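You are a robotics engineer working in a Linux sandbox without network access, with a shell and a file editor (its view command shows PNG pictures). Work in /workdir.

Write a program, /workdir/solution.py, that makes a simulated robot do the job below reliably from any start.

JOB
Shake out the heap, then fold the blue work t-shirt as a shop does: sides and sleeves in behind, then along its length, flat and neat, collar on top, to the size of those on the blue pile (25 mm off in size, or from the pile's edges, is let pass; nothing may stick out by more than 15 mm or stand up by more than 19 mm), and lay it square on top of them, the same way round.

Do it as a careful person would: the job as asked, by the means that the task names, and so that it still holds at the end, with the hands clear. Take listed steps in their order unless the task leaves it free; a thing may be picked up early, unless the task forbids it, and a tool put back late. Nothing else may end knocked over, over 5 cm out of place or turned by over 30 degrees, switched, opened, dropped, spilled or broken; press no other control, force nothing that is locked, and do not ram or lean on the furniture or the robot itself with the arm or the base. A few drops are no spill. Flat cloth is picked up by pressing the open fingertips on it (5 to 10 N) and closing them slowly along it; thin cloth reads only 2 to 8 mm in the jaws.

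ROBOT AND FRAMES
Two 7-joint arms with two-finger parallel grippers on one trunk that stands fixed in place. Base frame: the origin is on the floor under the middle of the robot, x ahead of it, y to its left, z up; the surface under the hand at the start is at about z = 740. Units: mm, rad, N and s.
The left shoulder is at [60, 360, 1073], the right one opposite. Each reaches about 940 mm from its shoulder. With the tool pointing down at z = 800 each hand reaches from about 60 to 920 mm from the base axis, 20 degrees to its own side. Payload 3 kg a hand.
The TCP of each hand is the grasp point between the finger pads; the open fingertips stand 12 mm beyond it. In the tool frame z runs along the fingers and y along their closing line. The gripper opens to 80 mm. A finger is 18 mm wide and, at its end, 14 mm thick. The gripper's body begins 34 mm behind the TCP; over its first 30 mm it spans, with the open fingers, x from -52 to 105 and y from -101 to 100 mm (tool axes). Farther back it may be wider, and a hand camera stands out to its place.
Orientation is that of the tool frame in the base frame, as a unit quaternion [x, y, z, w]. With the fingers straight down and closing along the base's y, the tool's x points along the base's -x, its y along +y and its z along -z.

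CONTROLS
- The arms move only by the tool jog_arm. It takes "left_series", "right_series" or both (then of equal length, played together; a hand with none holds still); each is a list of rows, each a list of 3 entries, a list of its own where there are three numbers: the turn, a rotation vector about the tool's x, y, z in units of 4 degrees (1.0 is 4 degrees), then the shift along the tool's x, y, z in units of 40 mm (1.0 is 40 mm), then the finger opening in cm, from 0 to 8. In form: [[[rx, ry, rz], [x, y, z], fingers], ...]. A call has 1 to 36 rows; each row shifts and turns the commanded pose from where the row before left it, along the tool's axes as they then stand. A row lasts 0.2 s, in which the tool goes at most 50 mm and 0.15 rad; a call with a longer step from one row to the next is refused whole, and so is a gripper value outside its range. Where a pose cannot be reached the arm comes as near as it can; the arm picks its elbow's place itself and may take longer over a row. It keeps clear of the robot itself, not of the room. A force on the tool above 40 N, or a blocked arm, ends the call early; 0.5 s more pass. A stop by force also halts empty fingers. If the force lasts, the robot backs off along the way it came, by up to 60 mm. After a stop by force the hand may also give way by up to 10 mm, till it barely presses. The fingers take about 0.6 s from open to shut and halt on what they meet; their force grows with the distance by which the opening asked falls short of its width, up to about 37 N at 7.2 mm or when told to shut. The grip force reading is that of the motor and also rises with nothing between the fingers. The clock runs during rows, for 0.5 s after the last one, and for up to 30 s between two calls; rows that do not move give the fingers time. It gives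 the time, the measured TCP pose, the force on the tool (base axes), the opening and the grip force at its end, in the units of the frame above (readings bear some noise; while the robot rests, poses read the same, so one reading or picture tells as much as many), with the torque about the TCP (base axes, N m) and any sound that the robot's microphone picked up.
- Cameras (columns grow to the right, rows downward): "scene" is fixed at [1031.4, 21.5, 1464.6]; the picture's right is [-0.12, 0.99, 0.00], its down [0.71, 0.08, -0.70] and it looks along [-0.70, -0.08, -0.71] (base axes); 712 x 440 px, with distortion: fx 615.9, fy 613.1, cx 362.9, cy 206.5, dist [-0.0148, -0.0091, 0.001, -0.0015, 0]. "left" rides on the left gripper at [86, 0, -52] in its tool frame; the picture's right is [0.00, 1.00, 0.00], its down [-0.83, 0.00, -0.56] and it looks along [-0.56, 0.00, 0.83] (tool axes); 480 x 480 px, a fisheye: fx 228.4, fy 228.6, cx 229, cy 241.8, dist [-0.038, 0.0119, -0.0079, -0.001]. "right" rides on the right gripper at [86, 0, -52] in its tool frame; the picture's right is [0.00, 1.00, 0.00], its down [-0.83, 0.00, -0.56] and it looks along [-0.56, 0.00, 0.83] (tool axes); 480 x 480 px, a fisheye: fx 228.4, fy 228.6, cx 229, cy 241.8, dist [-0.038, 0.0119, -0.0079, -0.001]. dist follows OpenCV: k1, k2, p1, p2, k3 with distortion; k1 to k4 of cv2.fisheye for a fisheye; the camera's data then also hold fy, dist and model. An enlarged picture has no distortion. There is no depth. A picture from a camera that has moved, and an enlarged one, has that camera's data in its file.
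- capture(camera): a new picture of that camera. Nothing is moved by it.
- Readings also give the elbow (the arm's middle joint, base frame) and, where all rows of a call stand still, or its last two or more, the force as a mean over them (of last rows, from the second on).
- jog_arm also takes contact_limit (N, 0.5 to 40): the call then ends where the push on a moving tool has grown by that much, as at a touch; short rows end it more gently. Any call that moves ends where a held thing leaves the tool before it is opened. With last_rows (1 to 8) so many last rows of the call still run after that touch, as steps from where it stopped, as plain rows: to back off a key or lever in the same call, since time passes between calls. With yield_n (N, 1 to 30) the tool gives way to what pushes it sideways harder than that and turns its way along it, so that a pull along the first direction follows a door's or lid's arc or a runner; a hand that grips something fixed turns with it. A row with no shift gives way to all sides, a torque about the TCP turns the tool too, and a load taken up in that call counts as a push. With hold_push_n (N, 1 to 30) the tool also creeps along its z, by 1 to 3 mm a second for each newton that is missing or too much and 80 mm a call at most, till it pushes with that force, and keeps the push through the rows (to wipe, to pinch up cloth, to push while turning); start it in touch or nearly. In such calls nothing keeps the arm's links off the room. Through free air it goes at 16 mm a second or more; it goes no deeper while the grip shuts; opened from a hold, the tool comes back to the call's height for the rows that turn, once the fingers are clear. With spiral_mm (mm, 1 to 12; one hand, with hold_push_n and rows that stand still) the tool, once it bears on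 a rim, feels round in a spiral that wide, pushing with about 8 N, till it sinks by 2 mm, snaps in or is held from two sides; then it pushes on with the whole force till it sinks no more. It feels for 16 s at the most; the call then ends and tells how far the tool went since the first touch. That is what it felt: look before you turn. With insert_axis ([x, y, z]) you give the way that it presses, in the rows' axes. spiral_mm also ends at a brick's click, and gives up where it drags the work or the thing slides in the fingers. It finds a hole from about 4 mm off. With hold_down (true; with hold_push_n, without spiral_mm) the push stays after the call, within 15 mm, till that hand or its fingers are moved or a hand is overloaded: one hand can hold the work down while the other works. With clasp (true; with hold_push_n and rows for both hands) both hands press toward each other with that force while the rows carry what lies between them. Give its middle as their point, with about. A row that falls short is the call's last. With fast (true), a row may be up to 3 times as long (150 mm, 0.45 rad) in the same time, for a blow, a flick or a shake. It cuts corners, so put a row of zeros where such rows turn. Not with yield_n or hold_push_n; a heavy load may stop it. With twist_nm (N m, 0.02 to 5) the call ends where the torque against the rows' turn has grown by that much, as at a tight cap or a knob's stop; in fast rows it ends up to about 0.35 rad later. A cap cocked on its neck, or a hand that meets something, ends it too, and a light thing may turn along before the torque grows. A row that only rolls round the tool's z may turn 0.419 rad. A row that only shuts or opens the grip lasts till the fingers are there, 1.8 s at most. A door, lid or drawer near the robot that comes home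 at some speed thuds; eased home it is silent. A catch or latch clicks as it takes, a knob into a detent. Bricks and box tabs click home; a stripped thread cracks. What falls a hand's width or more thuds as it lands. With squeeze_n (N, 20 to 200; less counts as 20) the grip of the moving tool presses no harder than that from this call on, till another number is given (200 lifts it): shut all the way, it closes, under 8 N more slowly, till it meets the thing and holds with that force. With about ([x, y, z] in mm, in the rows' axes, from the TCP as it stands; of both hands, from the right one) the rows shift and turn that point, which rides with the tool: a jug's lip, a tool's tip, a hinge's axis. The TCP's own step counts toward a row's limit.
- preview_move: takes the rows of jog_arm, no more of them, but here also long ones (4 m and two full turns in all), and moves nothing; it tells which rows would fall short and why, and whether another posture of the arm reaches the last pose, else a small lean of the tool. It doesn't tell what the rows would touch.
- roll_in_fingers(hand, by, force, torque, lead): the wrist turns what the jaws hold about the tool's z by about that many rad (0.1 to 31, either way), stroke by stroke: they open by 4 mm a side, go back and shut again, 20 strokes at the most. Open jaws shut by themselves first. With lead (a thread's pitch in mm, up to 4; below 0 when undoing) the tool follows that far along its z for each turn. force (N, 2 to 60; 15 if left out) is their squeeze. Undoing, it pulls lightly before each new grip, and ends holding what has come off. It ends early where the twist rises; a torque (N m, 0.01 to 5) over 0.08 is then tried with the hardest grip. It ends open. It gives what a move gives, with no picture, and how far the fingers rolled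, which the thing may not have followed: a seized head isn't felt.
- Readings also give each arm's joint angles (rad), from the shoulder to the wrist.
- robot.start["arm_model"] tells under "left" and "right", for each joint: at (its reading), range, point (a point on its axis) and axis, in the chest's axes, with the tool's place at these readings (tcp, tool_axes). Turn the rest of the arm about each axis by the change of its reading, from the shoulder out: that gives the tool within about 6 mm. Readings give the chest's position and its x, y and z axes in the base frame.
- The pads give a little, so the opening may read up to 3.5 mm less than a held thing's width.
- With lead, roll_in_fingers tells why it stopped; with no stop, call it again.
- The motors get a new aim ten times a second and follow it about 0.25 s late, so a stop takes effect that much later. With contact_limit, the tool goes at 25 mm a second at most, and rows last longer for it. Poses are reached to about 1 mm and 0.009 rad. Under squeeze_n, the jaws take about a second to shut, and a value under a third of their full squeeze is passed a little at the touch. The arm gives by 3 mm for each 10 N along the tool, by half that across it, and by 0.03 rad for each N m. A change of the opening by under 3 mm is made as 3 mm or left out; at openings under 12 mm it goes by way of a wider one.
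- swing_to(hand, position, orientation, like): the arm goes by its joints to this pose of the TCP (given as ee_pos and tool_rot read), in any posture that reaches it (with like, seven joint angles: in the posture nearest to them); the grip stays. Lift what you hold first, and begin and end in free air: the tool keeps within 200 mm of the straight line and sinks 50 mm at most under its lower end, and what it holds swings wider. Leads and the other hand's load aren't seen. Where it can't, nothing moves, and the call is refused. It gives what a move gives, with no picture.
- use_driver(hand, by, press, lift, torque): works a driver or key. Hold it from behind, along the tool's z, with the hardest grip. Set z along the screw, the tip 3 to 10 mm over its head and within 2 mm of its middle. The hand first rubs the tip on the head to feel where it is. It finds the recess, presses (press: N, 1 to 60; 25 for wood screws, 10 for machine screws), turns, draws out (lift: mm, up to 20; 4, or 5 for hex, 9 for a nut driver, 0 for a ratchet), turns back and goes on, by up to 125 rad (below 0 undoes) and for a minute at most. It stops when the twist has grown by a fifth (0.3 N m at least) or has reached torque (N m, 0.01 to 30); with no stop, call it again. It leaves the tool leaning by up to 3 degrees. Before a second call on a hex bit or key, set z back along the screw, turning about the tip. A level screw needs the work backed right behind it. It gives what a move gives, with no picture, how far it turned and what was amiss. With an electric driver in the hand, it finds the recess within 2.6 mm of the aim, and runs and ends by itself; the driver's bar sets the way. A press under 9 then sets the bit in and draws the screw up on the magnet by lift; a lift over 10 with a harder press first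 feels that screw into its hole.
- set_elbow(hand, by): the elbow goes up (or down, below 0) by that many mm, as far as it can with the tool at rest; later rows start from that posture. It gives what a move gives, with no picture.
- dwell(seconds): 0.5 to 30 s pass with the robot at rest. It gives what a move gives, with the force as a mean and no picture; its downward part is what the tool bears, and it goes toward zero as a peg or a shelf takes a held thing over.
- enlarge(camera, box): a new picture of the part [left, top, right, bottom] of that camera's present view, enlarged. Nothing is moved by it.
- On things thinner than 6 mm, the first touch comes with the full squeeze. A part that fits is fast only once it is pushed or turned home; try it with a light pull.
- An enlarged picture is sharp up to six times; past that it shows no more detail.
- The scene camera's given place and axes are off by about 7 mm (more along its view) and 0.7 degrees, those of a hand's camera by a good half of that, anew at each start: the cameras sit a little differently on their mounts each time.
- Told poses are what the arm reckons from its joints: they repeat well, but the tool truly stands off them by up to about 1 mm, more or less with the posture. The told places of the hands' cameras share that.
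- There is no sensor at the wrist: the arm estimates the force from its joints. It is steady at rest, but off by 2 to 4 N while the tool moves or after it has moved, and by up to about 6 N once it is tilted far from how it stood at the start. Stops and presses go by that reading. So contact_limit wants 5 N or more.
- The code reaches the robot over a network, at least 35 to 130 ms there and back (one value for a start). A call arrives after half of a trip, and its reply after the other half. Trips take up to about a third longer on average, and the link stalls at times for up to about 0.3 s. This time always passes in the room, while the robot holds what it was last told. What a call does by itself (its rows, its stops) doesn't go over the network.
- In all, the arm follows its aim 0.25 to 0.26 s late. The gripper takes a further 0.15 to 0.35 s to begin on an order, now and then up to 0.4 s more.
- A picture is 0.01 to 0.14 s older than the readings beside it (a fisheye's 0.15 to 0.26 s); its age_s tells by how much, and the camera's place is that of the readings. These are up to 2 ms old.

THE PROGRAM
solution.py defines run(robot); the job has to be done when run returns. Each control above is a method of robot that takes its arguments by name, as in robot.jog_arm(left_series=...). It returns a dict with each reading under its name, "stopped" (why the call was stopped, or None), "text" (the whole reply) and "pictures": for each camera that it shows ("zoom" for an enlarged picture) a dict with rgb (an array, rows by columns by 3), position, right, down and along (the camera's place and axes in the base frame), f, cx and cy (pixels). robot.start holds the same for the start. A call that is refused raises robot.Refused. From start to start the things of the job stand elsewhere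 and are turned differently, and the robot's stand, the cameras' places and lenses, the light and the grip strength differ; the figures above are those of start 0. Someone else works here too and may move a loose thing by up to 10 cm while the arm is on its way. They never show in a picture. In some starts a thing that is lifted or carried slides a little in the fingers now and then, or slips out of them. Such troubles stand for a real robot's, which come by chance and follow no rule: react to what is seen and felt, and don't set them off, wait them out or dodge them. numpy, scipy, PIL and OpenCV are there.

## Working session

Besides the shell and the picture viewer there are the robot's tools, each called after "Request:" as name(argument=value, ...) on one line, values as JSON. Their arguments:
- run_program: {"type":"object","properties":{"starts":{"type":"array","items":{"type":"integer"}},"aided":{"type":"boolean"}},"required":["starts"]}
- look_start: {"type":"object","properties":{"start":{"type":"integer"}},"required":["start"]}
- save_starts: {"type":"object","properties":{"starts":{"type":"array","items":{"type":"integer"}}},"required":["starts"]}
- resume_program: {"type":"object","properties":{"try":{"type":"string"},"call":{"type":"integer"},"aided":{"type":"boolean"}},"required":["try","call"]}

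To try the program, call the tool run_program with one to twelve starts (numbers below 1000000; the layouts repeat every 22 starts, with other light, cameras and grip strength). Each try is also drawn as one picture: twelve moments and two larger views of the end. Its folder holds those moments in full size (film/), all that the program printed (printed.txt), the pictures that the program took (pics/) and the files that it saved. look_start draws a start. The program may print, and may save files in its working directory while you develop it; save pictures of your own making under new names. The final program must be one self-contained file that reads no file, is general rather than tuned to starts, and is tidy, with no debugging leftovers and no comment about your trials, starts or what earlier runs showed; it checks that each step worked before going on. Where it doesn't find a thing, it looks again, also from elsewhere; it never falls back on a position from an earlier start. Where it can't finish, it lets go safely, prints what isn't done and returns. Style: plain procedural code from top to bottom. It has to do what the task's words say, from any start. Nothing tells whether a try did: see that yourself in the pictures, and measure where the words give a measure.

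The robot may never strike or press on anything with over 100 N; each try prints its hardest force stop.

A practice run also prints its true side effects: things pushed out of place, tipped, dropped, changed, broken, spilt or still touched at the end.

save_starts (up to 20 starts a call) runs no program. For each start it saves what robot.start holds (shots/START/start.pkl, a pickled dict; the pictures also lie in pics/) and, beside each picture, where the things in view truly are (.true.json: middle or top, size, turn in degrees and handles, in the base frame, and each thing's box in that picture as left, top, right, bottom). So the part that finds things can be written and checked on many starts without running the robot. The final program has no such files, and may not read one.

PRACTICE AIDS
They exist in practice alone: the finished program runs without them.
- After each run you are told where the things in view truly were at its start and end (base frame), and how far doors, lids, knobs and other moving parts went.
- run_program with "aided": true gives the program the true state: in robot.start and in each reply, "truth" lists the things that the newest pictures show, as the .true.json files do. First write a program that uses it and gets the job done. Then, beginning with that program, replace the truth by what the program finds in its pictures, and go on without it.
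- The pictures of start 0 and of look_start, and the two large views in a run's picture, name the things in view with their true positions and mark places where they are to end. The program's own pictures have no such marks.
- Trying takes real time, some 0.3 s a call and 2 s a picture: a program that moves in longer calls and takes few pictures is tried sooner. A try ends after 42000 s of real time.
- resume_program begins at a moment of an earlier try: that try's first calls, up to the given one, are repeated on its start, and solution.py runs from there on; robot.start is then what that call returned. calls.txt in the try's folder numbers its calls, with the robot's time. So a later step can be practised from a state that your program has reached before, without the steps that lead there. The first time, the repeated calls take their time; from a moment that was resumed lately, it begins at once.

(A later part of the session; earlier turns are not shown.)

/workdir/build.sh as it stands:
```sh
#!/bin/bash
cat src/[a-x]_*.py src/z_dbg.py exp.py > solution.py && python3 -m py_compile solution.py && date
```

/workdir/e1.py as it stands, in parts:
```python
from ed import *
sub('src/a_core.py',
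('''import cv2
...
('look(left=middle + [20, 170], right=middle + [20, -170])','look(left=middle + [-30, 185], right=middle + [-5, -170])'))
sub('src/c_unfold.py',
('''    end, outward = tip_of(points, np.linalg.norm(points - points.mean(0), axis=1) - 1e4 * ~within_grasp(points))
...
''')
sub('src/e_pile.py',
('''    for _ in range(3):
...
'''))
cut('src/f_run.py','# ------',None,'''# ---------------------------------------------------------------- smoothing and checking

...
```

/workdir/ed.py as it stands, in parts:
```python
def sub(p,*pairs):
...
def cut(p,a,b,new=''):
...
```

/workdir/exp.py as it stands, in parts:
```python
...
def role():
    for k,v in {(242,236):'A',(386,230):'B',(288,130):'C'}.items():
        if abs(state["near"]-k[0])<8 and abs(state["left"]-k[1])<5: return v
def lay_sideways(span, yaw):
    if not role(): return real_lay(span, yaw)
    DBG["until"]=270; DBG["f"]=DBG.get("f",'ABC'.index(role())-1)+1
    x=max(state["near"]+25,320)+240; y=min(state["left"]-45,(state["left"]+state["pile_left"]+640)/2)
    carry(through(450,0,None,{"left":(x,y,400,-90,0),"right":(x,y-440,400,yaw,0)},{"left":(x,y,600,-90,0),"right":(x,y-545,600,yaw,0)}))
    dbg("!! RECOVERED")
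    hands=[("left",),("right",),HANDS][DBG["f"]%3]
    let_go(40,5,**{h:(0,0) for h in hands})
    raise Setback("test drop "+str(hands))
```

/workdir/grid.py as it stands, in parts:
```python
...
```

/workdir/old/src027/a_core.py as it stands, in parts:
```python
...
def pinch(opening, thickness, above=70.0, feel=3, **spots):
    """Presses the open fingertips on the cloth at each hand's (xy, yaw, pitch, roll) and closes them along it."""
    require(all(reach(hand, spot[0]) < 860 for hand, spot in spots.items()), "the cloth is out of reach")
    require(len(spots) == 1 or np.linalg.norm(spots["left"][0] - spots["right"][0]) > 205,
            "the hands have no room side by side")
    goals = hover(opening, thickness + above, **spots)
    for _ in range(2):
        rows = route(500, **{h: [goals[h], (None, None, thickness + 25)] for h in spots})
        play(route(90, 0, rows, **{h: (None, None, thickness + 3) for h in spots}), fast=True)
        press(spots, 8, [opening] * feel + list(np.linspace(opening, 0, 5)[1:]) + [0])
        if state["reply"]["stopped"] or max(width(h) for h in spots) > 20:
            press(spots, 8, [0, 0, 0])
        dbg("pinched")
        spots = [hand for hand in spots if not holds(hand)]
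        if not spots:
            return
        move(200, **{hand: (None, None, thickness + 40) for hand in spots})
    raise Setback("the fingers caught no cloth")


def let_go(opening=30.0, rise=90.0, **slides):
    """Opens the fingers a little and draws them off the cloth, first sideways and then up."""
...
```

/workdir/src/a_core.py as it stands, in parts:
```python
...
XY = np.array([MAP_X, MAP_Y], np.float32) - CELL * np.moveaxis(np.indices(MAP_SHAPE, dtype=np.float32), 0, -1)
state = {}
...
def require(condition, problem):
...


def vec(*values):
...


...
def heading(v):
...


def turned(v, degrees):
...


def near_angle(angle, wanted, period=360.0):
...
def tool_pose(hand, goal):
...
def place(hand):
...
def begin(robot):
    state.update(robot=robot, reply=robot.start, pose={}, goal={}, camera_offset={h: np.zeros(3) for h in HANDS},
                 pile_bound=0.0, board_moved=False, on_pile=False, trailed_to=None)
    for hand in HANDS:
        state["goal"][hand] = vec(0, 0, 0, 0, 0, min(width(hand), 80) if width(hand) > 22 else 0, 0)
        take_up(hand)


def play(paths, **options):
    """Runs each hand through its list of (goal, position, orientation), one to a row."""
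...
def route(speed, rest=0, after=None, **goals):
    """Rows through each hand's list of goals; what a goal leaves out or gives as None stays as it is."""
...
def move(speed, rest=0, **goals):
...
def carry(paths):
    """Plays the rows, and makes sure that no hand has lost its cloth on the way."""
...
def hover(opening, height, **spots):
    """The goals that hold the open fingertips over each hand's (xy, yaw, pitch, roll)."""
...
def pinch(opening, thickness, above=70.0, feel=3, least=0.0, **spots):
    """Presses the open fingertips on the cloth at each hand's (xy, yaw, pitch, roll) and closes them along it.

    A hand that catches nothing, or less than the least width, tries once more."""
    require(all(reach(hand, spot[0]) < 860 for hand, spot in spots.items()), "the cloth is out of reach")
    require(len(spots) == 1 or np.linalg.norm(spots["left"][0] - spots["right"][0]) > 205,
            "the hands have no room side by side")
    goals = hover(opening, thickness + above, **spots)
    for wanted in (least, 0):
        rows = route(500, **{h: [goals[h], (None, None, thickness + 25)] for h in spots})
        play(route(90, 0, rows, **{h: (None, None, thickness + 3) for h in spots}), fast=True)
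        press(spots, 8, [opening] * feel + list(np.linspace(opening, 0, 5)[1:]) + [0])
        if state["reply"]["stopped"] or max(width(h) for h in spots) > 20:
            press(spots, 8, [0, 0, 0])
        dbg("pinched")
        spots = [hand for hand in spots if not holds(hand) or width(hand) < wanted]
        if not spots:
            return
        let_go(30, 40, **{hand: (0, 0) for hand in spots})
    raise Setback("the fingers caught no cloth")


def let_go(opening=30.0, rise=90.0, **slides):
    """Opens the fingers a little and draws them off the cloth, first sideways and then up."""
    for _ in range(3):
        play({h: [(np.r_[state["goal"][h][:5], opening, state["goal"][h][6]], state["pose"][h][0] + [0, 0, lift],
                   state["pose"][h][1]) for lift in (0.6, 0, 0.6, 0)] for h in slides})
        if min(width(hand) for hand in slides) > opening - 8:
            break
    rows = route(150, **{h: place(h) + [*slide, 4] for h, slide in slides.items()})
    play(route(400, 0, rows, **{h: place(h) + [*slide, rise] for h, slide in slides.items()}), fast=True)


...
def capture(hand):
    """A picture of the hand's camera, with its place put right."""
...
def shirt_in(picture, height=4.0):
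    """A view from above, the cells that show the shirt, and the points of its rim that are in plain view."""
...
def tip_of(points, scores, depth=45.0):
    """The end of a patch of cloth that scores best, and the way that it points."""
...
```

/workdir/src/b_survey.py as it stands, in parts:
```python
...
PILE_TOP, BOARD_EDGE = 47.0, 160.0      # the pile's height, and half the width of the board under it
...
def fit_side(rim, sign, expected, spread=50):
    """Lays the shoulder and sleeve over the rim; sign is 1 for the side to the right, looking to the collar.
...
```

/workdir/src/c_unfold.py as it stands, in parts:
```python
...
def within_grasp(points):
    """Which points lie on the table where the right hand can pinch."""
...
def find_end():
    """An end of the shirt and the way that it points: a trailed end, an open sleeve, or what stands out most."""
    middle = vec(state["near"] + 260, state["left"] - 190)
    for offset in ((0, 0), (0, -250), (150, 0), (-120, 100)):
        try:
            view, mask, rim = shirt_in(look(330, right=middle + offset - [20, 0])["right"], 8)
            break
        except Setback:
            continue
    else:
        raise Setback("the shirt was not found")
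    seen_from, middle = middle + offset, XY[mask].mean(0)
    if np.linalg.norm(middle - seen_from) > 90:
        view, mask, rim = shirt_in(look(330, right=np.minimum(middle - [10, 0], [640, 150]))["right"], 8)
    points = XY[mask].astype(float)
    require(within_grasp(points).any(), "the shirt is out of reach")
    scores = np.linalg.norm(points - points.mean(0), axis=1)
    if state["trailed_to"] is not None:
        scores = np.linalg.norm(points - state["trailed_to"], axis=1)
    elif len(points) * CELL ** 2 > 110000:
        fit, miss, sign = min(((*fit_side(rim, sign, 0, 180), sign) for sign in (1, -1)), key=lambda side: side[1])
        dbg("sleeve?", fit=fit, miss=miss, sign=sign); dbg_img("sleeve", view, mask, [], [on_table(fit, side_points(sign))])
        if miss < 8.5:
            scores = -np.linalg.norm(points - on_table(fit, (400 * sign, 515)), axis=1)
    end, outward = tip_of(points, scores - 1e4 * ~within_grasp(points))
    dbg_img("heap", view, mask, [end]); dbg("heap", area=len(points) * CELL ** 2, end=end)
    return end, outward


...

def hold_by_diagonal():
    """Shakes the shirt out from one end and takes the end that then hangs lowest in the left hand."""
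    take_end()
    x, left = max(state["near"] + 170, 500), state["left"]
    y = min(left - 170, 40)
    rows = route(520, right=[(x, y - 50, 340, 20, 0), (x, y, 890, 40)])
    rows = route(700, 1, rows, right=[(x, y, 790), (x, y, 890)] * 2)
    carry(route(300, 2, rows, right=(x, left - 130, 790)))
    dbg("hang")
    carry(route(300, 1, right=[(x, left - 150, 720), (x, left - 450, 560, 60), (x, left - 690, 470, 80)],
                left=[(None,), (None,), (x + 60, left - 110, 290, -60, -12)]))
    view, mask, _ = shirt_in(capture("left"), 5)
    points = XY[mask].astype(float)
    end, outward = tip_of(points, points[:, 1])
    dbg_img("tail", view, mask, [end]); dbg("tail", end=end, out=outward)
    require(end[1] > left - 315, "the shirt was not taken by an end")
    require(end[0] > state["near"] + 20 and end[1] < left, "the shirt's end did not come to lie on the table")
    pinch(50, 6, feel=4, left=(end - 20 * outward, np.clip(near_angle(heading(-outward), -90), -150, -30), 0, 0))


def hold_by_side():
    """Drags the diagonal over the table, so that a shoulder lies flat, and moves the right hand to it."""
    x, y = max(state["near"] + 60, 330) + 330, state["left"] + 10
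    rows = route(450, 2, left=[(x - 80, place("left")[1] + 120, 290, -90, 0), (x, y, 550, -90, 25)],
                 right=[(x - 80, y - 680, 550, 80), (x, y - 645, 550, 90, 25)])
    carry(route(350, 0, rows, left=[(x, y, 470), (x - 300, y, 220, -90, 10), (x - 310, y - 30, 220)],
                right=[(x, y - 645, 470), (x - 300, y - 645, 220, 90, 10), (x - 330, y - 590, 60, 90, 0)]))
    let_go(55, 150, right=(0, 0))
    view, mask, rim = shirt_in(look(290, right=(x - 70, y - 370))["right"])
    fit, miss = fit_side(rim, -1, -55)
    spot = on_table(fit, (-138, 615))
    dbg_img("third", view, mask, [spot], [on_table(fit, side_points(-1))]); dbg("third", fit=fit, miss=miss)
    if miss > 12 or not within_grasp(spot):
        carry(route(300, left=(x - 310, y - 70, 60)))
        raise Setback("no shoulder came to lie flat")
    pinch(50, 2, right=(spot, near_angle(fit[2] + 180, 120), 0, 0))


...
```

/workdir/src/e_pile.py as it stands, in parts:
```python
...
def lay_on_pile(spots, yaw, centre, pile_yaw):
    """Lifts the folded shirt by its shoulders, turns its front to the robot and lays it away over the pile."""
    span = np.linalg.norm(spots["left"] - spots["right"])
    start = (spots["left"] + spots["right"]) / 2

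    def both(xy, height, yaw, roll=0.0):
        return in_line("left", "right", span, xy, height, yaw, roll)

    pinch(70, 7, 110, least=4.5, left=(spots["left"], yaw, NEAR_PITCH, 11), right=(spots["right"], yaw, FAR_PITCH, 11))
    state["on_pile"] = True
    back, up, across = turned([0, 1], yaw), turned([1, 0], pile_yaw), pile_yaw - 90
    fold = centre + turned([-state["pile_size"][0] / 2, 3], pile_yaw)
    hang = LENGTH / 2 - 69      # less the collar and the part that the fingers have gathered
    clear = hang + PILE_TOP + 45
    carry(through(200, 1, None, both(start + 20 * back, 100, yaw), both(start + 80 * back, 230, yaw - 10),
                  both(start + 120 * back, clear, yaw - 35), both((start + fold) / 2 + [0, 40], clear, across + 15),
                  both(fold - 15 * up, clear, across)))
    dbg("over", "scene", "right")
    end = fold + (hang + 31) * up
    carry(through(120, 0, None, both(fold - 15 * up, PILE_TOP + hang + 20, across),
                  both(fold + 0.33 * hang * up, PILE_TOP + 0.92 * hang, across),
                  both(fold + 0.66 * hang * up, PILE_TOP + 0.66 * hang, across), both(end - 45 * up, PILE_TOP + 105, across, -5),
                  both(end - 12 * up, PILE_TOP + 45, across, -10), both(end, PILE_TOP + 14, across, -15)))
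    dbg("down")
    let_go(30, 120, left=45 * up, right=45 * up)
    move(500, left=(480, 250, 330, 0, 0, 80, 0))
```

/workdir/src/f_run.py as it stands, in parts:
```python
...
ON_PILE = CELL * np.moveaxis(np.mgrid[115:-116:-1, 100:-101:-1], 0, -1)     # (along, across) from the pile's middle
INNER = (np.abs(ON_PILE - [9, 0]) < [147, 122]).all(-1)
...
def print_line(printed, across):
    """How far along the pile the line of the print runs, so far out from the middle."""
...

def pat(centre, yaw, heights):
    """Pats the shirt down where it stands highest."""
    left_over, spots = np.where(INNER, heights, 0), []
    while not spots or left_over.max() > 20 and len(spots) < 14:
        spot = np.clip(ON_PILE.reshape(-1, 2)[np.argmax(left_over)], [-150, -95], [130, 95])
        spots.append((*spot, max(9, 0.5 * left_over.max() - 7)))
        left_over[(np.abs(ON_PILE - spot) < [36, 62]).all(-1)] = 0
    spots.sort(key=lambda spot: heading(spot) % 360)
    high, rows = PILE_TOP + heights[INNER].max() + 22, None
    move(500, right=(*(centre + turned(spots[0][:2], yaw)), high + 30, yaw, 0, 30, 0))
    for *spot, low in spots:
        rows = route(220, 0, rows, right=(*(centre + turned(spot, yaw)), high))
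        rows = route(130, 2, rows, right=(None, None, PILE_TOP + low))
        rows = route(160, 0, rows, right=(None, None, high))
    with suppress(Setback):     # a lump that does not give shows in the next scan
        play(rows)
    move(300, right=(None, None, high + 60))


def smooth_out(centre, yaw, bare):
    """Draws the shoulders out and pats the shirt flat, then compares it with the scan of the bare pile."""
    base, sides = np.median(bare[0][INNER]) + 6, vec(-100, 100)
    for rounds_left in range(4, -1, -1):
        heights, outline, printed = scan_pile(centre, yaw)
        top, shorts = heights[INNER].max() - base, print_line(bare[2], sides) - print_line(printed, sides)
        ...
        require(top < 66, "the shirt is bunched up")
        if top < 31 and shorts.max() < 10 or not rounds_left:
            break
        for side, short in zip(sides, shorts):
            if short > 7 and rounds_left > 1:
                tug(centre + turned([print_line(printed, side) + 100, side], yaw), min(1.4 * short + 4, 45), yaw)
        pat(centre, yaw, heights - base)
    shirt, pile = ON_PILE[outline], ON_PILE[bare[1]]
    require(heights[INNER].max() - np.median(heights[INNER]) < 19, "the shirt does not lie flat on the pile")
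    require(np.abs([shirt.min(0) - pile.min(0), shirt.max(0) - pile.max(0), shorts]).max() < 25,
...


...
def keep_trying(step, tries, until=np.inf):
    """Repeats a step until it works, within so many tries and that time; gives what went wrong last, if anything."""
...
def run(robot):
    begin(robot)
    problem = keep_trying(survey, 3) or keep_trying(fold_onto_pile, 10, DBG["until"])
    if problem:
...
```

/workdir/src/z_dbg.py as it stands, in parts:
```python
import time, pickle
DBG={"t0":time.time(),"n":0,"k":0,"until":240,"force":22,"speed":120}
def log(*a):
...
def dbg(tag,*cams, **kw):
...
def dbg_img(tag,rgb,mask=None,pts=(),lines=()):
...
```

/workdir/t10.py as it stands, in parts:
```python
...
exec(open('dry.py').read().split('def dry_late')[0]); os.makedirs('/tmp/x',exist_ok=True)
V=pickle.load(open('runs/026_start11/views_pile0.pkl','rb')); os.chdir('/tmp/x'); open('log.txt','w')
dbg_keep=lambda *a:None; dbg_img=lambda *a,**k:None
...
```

View /workdir/m.png

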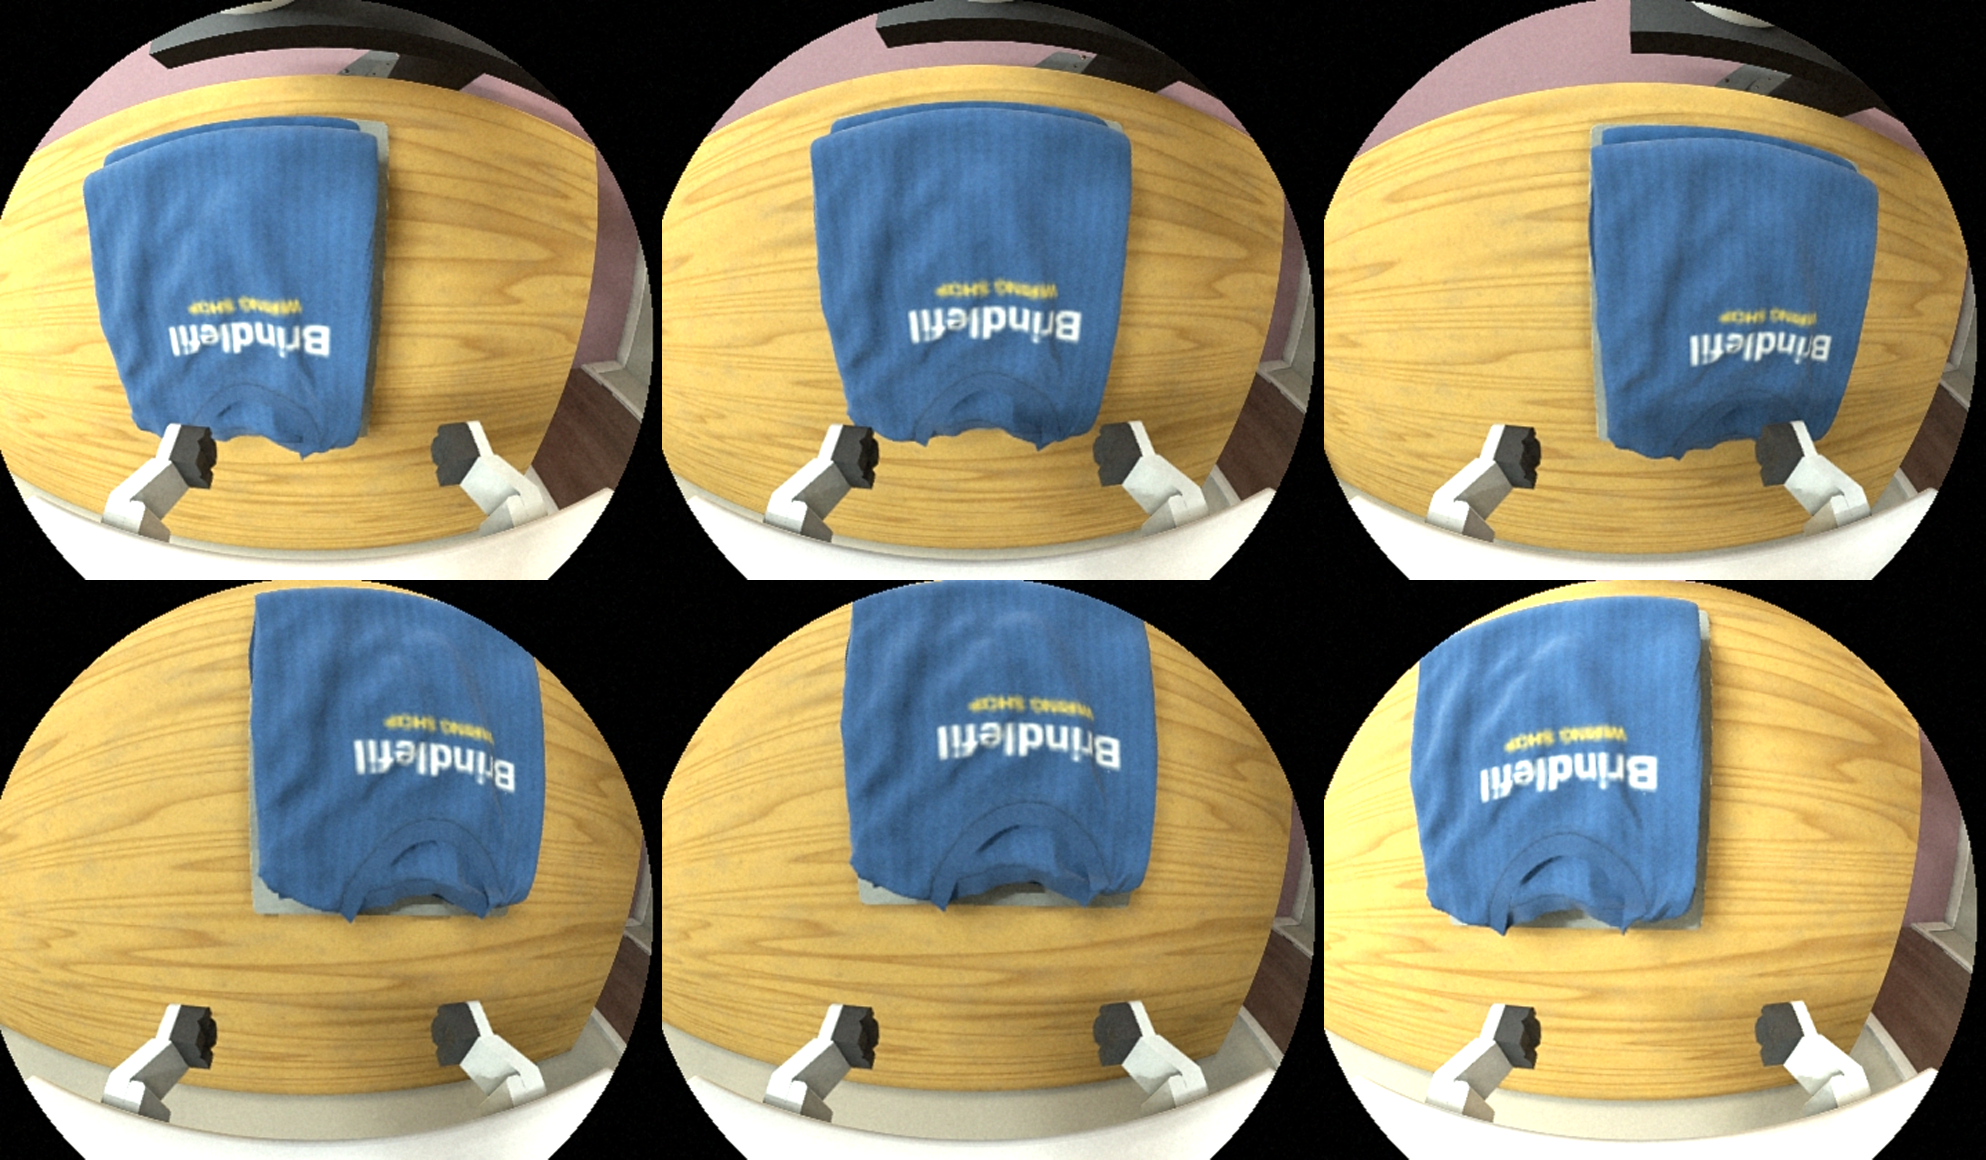

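```bash
cd /workdir && cat > tri.py <<'E'
import pickle,cv2,numpy as np
def ray(p,u,v):
    K=np.array([[p['f'],0,p['cx']],[0,p['fy'],p['cy']],[0,0,1]]); x,y=cv2.fisheye.undistortPoints(np.array([[[u,v]]],float),K,np.array(p['dist'],float))[0,0]
    d=x*np.array(p['right'])+y*np.array(p['down'])+np.array(p['along']); return np.array(p['position']),d/np.linalg.norm(d)
def tri(R):
    A=sum(np.eye(3)-np.outer(d,d) for o,d in R); b=sum((np.eye(3)-np.outer(d,d))@o for o,d in R); return np.linalg.solve(A,b)
if __name__=='__main__':
    V=pickle.load(open('runs/028_start19/views_pile3.pkl','rb'))
    for pts in ({0:(303,458),1:(1040,449),3:(487,918),4:(1090,906),5:(1624,931)},{1:(925,447),2:(1679,460),3:(349,921),4:(944,911),5:(1504,936)}):
        X=tri([ray(V[0][k],(u-662.4*(k%3))/1.38,(v-580*(k//3))/1.38) for k,(u,v) in pts.items()]); print((X-np.r_[V[1],787]).round())
E
python3 tri.py; python3 grid.py 6 330 runs/028_start15/d*_{third,heap}.png runs/028_start5/d*_{third,heap}.png runs/028_start16/d*_third.png runs/028_start16/d0*_heap.png
```

```text
[175.  76.  33.]
[192. -55.   7.]
```

View /workdir/m.png

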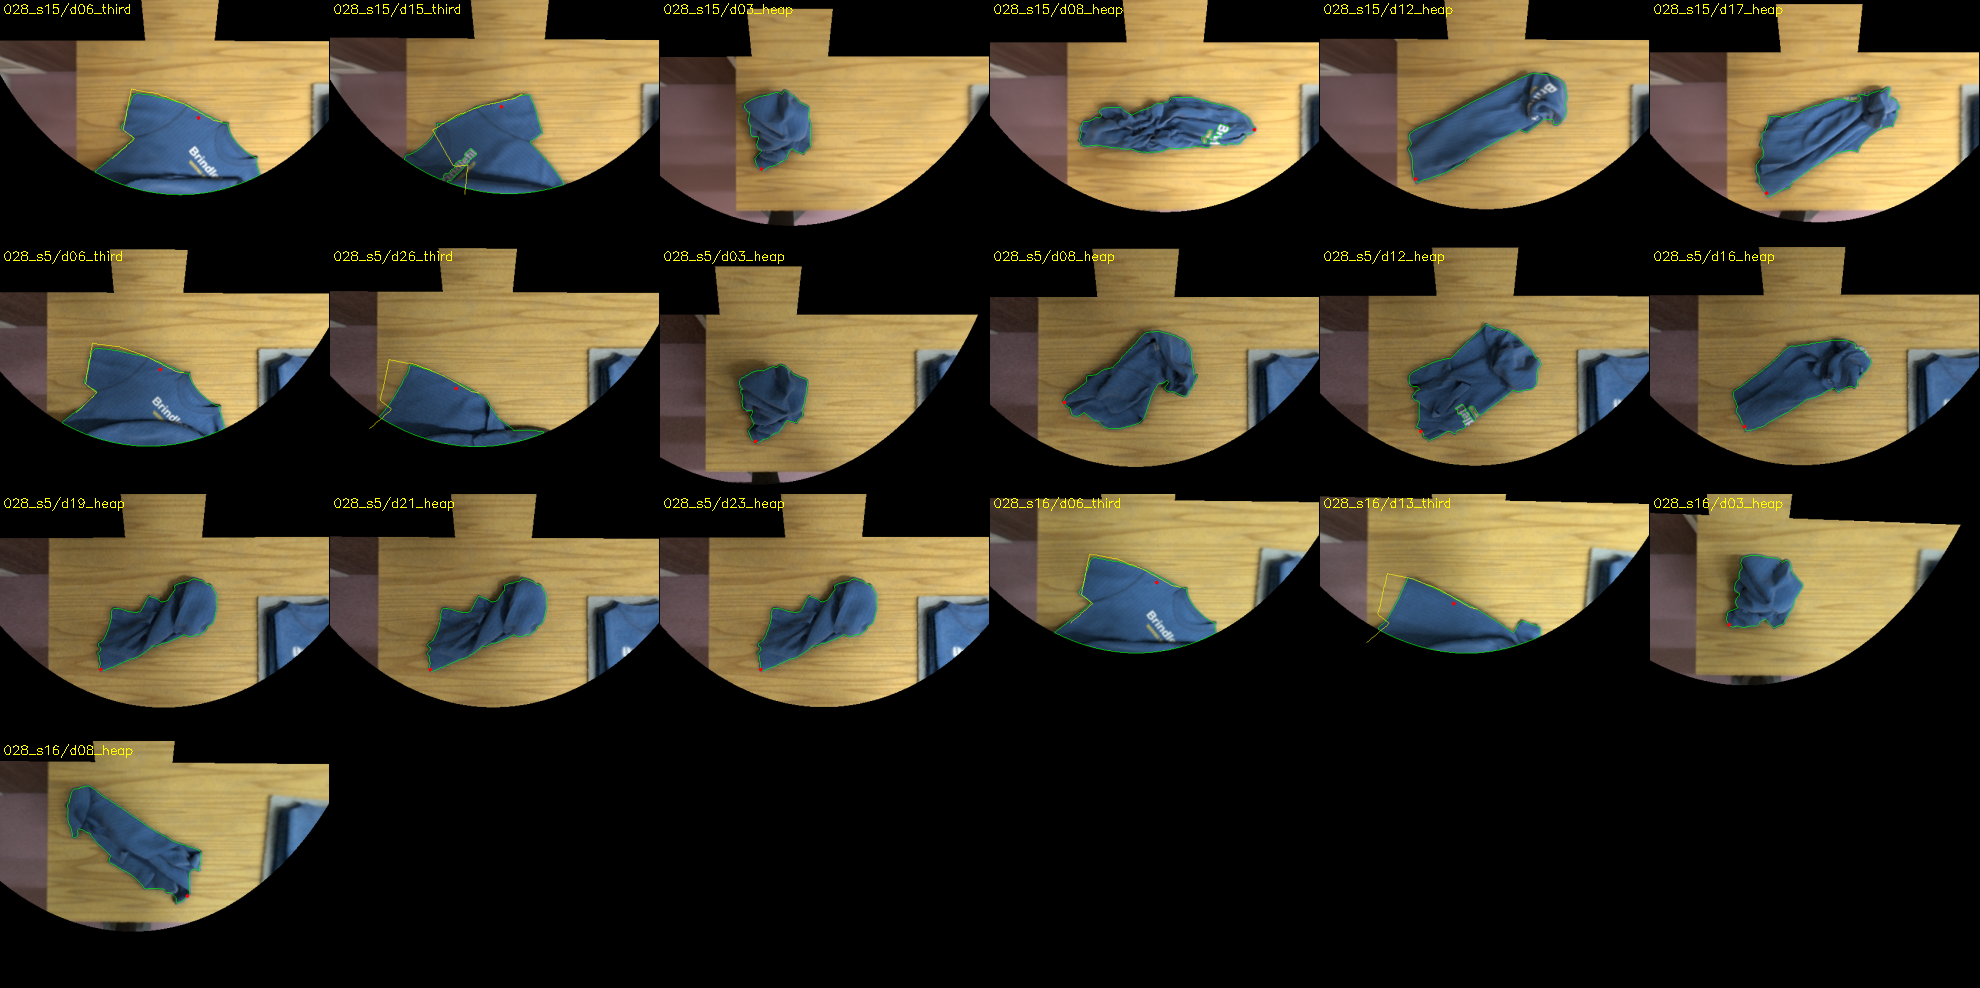

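```bash
cd /workdir && cp -r src old/src028 && python3 - <<'E'
from ed import *
sub('src/a_core.py',("trailed_to=None","away_from=None"),
('''    for wanted in (least, 0):
        rows = route(500, **{h: [goals[h], (None, None, thickness + 25)] for h in spots})
        play(route(90, 0, rows, **{h: (None, None, thickness + 3) for h in spots}), fast=True)
''','''    dips = {h: np.abs(tool_pose(h, goals[h])[1].as_matrix()[2, :2]) @ [9, opening / 2 + 14] for h in spots}
    low = {h: (*goals[h][:2], max(thickness, dips[h]) + 3) for h in spots}      # one tilted fingertip stands lower
    for wanted in (least, 0):
        rows = route(500, **{h: [goals[h], (None, None, low[h][2] + 22)] for h in spots})
        with suppress(Setback):     # a firm touch ends the move early
            play(route(90, 0, rows, **{h: low[h] for h in spots}), fast=True)
        require(all(np.linalg.norm(place(h) - low[h]) < 14 for h in spots), "a hand did not get down to the cloth")
'''))
cut('src/c_unfold.py','''    scores = np.linalg.norm(points - points.mean(0), axis=1)''','''    dbg_img("heap"''','''    scores = np.linalg.norm(points - (points.mean(0) if state["away_from"] is None else state["away_from"]), axis=1)
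    end, outward = tip_of(points, scores - 1e4 * ~within_grasp(points))
''')
cut('src/c_unfold.py','''    for _ in range(3):
        end, outward = find_end()''','def hold_by_diagonal','''    for _ in range(2):
        end, outward = find_end()
        yaw = np.clip(near_angle(heading(-outward), 70), -60, 200)
        move(500, rest=1, **hover(60, 160, right=(end - 22 * outward, yaw, 0, 0)))
        view, mask, rim = shirt_in(capture("right"), 8)
        misses = np.linalg.norm(rim - end, axis=1)
        dbg_img("close", view, mask, [end]); dbg("close", off=misses.min())
        if misses.min() < 14 and mask[np.linalg.norm(XY - end + 22 * outward, axis=-1) < 6].all():
            break
        end = rim[np.argmin(misses)]        # an end that stands up is nearer in than it looks from above
    state["away_from"] = None
    pinch(60, 16, 144, feel=7, right=(end - 22 * outward, yaw, 0, 0))


''')
sub('src/c_unfold.py',
('''"""An end of the shirt and the way that it points: a trailed end, an open sleeve, or what stands out most."""''',
 '''"""The end of the shirt that stands out most, or that was last laid free, and the way that it points."""'''),
("end[1] > left - 315","end[1] > left - 292"),
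("fit_side(rim, -1, -55)","fit_side(rim, -1, -48, 18)"),
('''    if miss > 12 or not within_grasp(spot):
        carry(route(300, left=(x - 310, y - 70, 60)))
''','''    if miss > 10 or abs(fit[2] + 48) > 25 or not within_grasp(spot):
        carry(route(300, left=(x - 310, y - 50, 50)))
        state["away_from"] = vec(x + 300, y - 700)      # the ends are most likely in the wrong hands
'''))
sub('src/e_pile.py',('[-state["pile_size"][0] / 2, 3]','[-state["pile_size"][0] / 2 - 8, 3]'))
sub('src/f_run.py',('state["trailed_to"]','state["away_from"]'),("keep_trying(fold_onto_pile, 10,","keep_trying(fold_onto_pile, 20,"))
cut('src/f_run.py','def pat(','    with suppress(Setback):     # a lump','''def pat(centre, yaw, heights, collar):
    """Pats the shirt down where it stands highest, and brushes the tips of the collar outward."""
    left_over, spots = np.where(INNER, heights, 0), []
    while left_over.max() > 20 and len(spots) < 14:
        spot = np.clip(ON_PILE.reshape(-1, 2)[np.argmax(left_over)], [-150, -95], [130, 95])
        spots.append((spot, max(9, 0.5 * left_over.max() - 7), 0))
        left_over[(np.abs(ON_PILE - spot) < [36, 62]).all(-1)] = 0
    spots = sorted(spots, key=lambda s: heading(s[0]) % 360) + [(vec(collar - 35, side), 10, 45) for side in (-76, 76)]
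    high, rows = PILE_TOP + heights[INNER].max() + 22, None
    move(500, right=(*(centre + turned(spots[0][0], yaw)), high + 30, yaw, 0, 30, 0))
    for spot, low, brush in spots:
        rows = route(220, 0, rows, right=(*(centre + turned(spot, yaw)), high))
        rows = route(130, 1, rows, right=[(None, None, PILE_TOP + low), centre + turned(spot + [brush, 0], yaw)])
        rows = route(160, 0, rows, right=(None, None, high))
''')
sub('src/f_run.py',("    for rounds_left in range(4, -1, -1):","    for rounds in range(5):"),
("if top < 31 and shorts.max() < 10 or not rounds_left:","if rounds == 4 or rounds and top < 27 + 3 * rounds and shorts.max() < 10:"),
("if short > 7 and rounds_left > 1:","if short > 7 and rounds < 3:"),
("pat(centre, yaw, heights - base)","pat(centre, yaw, heights - base, print_line(printed, 0) + 160)"))
sub('exp.py',('DBG["until"]=270','DBG["until"]=330'),("{(242,236):'A',(386,230):'B',(288,130):'C'}","{(242,236):'A',(386,230):'B'}"))
sub('src/z_dbg.py',('"until":240','"until":200'))
E
./build.sh; sed -n '/^def take_end/,/^def hold_by_diag/p' src/c_unfold.py; sed -i 's/026_start11\/views_pile0/028_start19\/views_pile2/; s/%5\]/%6]/' t10.py; python3 t10.py 2>&1 | tail -40
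```

```text
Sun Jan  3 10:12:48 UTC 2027
def take_end():
    """Pinches an end of the shirt with the right hand, once a close look shows that it is still there."""
    move(500, left=[(None, None, max(place("left")[2], 300)), (450, 480, 300, -60, 0, 80, 0)])
    for _ in range(2):
        end, outward = find_end()
        yaw = np.clip(near_angle(heading(-outward), 70), -60, 200)
        move(500, rest=1, **hover(60, 160, right=(end - 22 * outward, yaw, 0, 0)))
        view, mask, rim = shirt_in(capture("right"), 8)
        misses = np.linalg.norm(rim - end, axis=1)
        dbg_img("close", view, mask, [end]); dbg("close", off=misses.min())
        if misses.min() < 14 and mask[np.linalg.norm(XY - end + 22 * outward, axis=-1) < 6].all():
            break
        end = rim[np.argmin(misses)]        # an end that stands up is nearer in than it looks from above
    state["away_from"] = None
    pinch(60, 16, 144, feel=7, right=(end - 22 * outward, yaw, 0, 0))


def hold_by_diagonal():
== 384 174
{'left': ([672, 10, 350, 0, -12, 80, 0], 2), 'right': ([707, -351, 350, 0, -12, 80, 0], 0)}
  CLOSE t=16.9 139 [646. 130. 761.] [411. 130. 760.]
  CLOSE t=21.5 127 [ 643.  305. 1082.] [ 413.  305. 1082.]
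  CLOSE t=23.6 145 [643.  94. 942.] [413.  94. 942.]
  swing right 0 0
t 107.49999999999997
  swing right 0 0
== 344 80
{'left': ([618, -98, 350, 0, -12, 80, 0], 4), 'right': ([667, -472, 350, 0, -12, 80, 0], 0)}
  CLOSE t=17.3 139 [606.   8. 761.] [371.   8. 760.]
  swing right 0 0
t 107.49999999999997
  swing right 0 0
== 242 236
{'left': ([593, 60, 350, 0, -12, 80, 0], 0), 'right': ([618, -295, 350, 0, -12, 80, 0], 0)}
  CLOSE t=16.9 139 [556. 186. 761.] [321. 186. 760.]
  CLOSE t=21.3 148 [ 553.  285. 1082.] [ 323.  285. 1082.]
  swing right 0 0
t 105.29999999999997
  swing right 0 0
  swing right 0 0
== 380 274
{'left': ([678, 104, 350, 0, -12, 80, 0], 0), 'right': ([703, -251, 350, 0, -12, 80, 0], 0)}
  CLOSE t=16.5 139 [642. 230. 761.] [407. 230. 760.]
  CLOSE t=21.1 130 [ 639.  360. 1092.] [ 409.  360. 1092.]
  CLOSE t=23.0 143 [639. 160. 942.] [409. 160. 942.]
  swing right 0 0
t 105.09999999999997
  swing right 0 0
  swing right 0 0
== 244 122
{'left': ([593, -76, 350, 0, -12, 80, 0], 0), 'right': ([618, -431, 350, 0, -12, 80, 0], 0)}
  CLOSE t=17.1 139 [556.  50. 761.] [321.  50. 760.]
  CLOSE t=21.7 148 [ 553.  272. 1082.] [ 323.  272. 1082.]
  CLOSE t=30.2 150 [553. -73. 946.] [ 560. -480. 1052.]
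  swing right 0 0
t 107.09999999999997
  swing right 0 0
  swing right 0 0
```

Request:
run_program(starts=[12,4,13,21,5,16], aided=true)

```text
start 12: the program ran to its end; ended at 349 s after 167 calls; force stops 0; side effects: none; picture: runs/029_start12/film.png
truly, at the start (base frame, mm): blue work t-shirt middle [588.0, -65.0, 784.0], its own corners (two of the hem, then the upper outer ends) [[561.0, 26.0, 745.0], [609.0, -72.0, 742.0], [446.0, -11.0, 752.0], [634.0, 14.0, 741.0]], the middle of its top edge [577.0, -180.0, 744.0], 12% lying open
truly, at the end (base frame, mm): blue work t-shirt middle [567.0, -771.0, 798.0], its own corners (two of the hem, then the upper outer ends) [[736.0, -703.0, 792.0], [715.0, -843.0, 797.0], [598.0, -733.0, 792.0], [587.0, -818.0, 798.0]], the middle of its top edge [735.0, -759.0, 796.0], 28% lying open; folded blue t-shirt middle [575.0, -772.0, 777.0], turned -90.0 degrees; folded blue t-shirt middle [592.0, -767.0, 757.0], turned -92.0 degrees; shirt board middle [581.0, -768.0, 744.0], turned -91.0 degrees

start 4: the program ran to its end; ended at 371 s after 180 calls; force stops 0; side effects: none; picture: runs/029_start4/film.png
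truly, at the start (base frame, mm): blue work t-shirt middle [607.0, -131.0, 784.0], its own corners (two of the hem, then the upper outer ends) [[598.0, -37.0, 744.0], [627.0, -142.0, 742.0], [478.0, -53.0, 752.0], [667.0, -62.0, 741.0]], the middle of its top edge [577.0, -243.0, 744.0], 12% lying open
truly, at the end (base frame, mm): blue work t-shirt middle [541.0, -868.0, 798.0], its own corners (two of the hem, then the upper outer ends) [[694.0, -828.0, 795.0], [669.0, -938.0, 798.0], [604.0, -841.0, 792.0], [555.0, -930.0, 801.0]], the middle of its top edge [718.0, -868.0, 789.0], 28% lying open; folded blue t-shirt middle [558.0, -866.0, 777.0], turned -94.0 degrees; folded blue t-shirt middle [574.0, -869.0, 757.0], turned -97.0 degrees; shirt board middle [565.0, -863.0, 744.0], turned -96.0 degrees

start 13: the program ran to its end; ended at 346 s after 171 calls; force stops 0; side effects: none; picture: runs/029_start13/film.png
truly, at the start (base frame, mm): blue work t-shirt middle [493.0, 9.0, 784.0], its own corners (two of the hem, then the upper outer ends) [[479.0, 103.0, 744.0], [513.0, -1.0, 742.0], [360.0, 81.0, 752.0], [549.0, 81.0, 741.0]], the middle of its top edge [468.0, -104.0, 744.0], 12% lying open
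truly, at the end (base frame, mm): blue work t-shirt middle [471.0, -708.0, 797.0], its own corners (two of the hem, then the upper outer ends) [[626.0, -649.0, 794.0], [623.0, -778.0, 798.0], [490.0, -654.0, 794.0], [500.0, -757.0, 799.0]], the middle of its top edge [642.0, -706.0, 799.0], 29% lying open; folded blue t-shirt middle [475.0, -706.0, 777.0], turned -88.0 degrees; folded blue t-shirt middle [491.0, -700.0, 757.0], turned -91.0 degrees; shirt board middle [481.0, -702.0, 744.0], turned -89.0 degrees

start 21: the program ran to its end; ended at 385 s after 194 calls; force stops 0; side effects: none; picture: runs/029_start21/film.png
truly, at the start (base frame, mm): blue work t-shirt middle [605.0, 16.0, 784.0], its own corners (two of the hem, then the upper outer ends) [[609.0, 112.0, 745.0], [623.0, 3.0, 742.0], [488.0, 112.0, 752.0], [674.0, 77.0, 741.0]], the middle of its top edge [560.0, -90.0, 744.0], 12% lying open
truly, at the end (base frame, mm): blue work t-shirt middle [555.0, -710.0, 798.0], its own corners (two of the hem, then the upper outer ends) [[708.0, -694.0, 803.0], [655.0, -843.0, 794.0], [577.0, -677.0, 792.0], [563.0, -764.0, 808.0]], the middle of its top edge [724.0, -734.0, 789.0], 28% lying open; folded blue t-shirt middle [568.0, -704.0, 777.0], turned -100.0 degrees; folded blue t-shirt middle [584.0, -702.0, 757.0], turned -102.0 degrees; shirt board middle [575.0, -701.0, 744.0], turned -101.0 degrees

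start 5: the program ran to its end; ended at 228 s after 107 calls; force stops 0; side effects: none; picture: runs/029_start5/film.png
truly, at the start (base frame, mm): blue work t-shirt middle [496.0, 8.0, 784.0], its own corners (two of the hem, then the upper outer ends) [[475.0, 101.0, 744.0], [517.0, 0.0, 742.0], [358.0, 71.0, 752.0], [547.0, 84.0, 741.0]], the middle of its top edge [479.0, -106.0, 744.0], 12% lying open
truly, at the end (base frame, mm): blue work t-shirt middle [592.0, -165.0, 762.0], its own corners (two of the hem, then the upper outer ends) [[417.0, 35.0, 742.0], [494.0, 141.0, 748.0], [533.0, -294.0, 741.0], [626.0, -314.0, 741.0]], the middle of its top edge [566.0, -258.0, 791.0], 29% lying open; folded blue t-shirt middle [465.0, -664.0, 777.0], turned -88.0 degrees; folded blue t-shirt middle [482.0, -658.0, 757.0], turned -91.0 degrees; shirt board middle [472.0, -660.0, 744.0], turned -90.0 degrees
Setback: the shirt was not taken by an end
Setback: test drop ('left',)
Setback: the shirt was not taken by an end
Setback: the shirt was not taken by an end
Not done: the shirt does not lie neatly folded on the pile; the shirt was not taken by an end

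start 16: the program ran to its end; ended at 214 s after 94 calls; force stops 0; side effects: none; picture: runs/029_start16/film.png
truly, at the start (base frame, mm): blue work t-shirt middle [675.0, 2.0, 784.0], its own corners (two of the hem, then the upper outer ends) [[701.0, 94.0, 744.0], [689.0, -15.0, 742.0], [583.0, 122.0, 752.0], [756.0, 45.0, 741.0]], the middle of its top edge [606.0, -91.0, 744.0], 12% lying open
truly, at the end (base frame, mm): blue work t-shirt middle [637.0, -135.0, 762.0], its own corners (two of the hem, then the upper outer ends) [[700.0, -111.0, 742.0], [485.0, -84.0, 744.0], [569.0, 64.0, 743.0], [718.0, -267.0, 793.0]], the middle of its top edge [744.0, -124.0, 742.0], 27% lying open; folded blue t-shirt middle [614.0, -681.0, 777.0], turned -94.0 degrees; folded blue t-shirt middle [630.0, -684.0, 757.0], turned -97.0 degrees; shirt board middle [621.0, -678.0, 744.0], turned -96.0 degrees
Setback: test drop ('right',)
Setback: test drop ('left', 'right')
Setback: the shirt was not taken by an end
Not done: the shirt does not lie neatly folded on the pile; the shirt was not taken by an end
```

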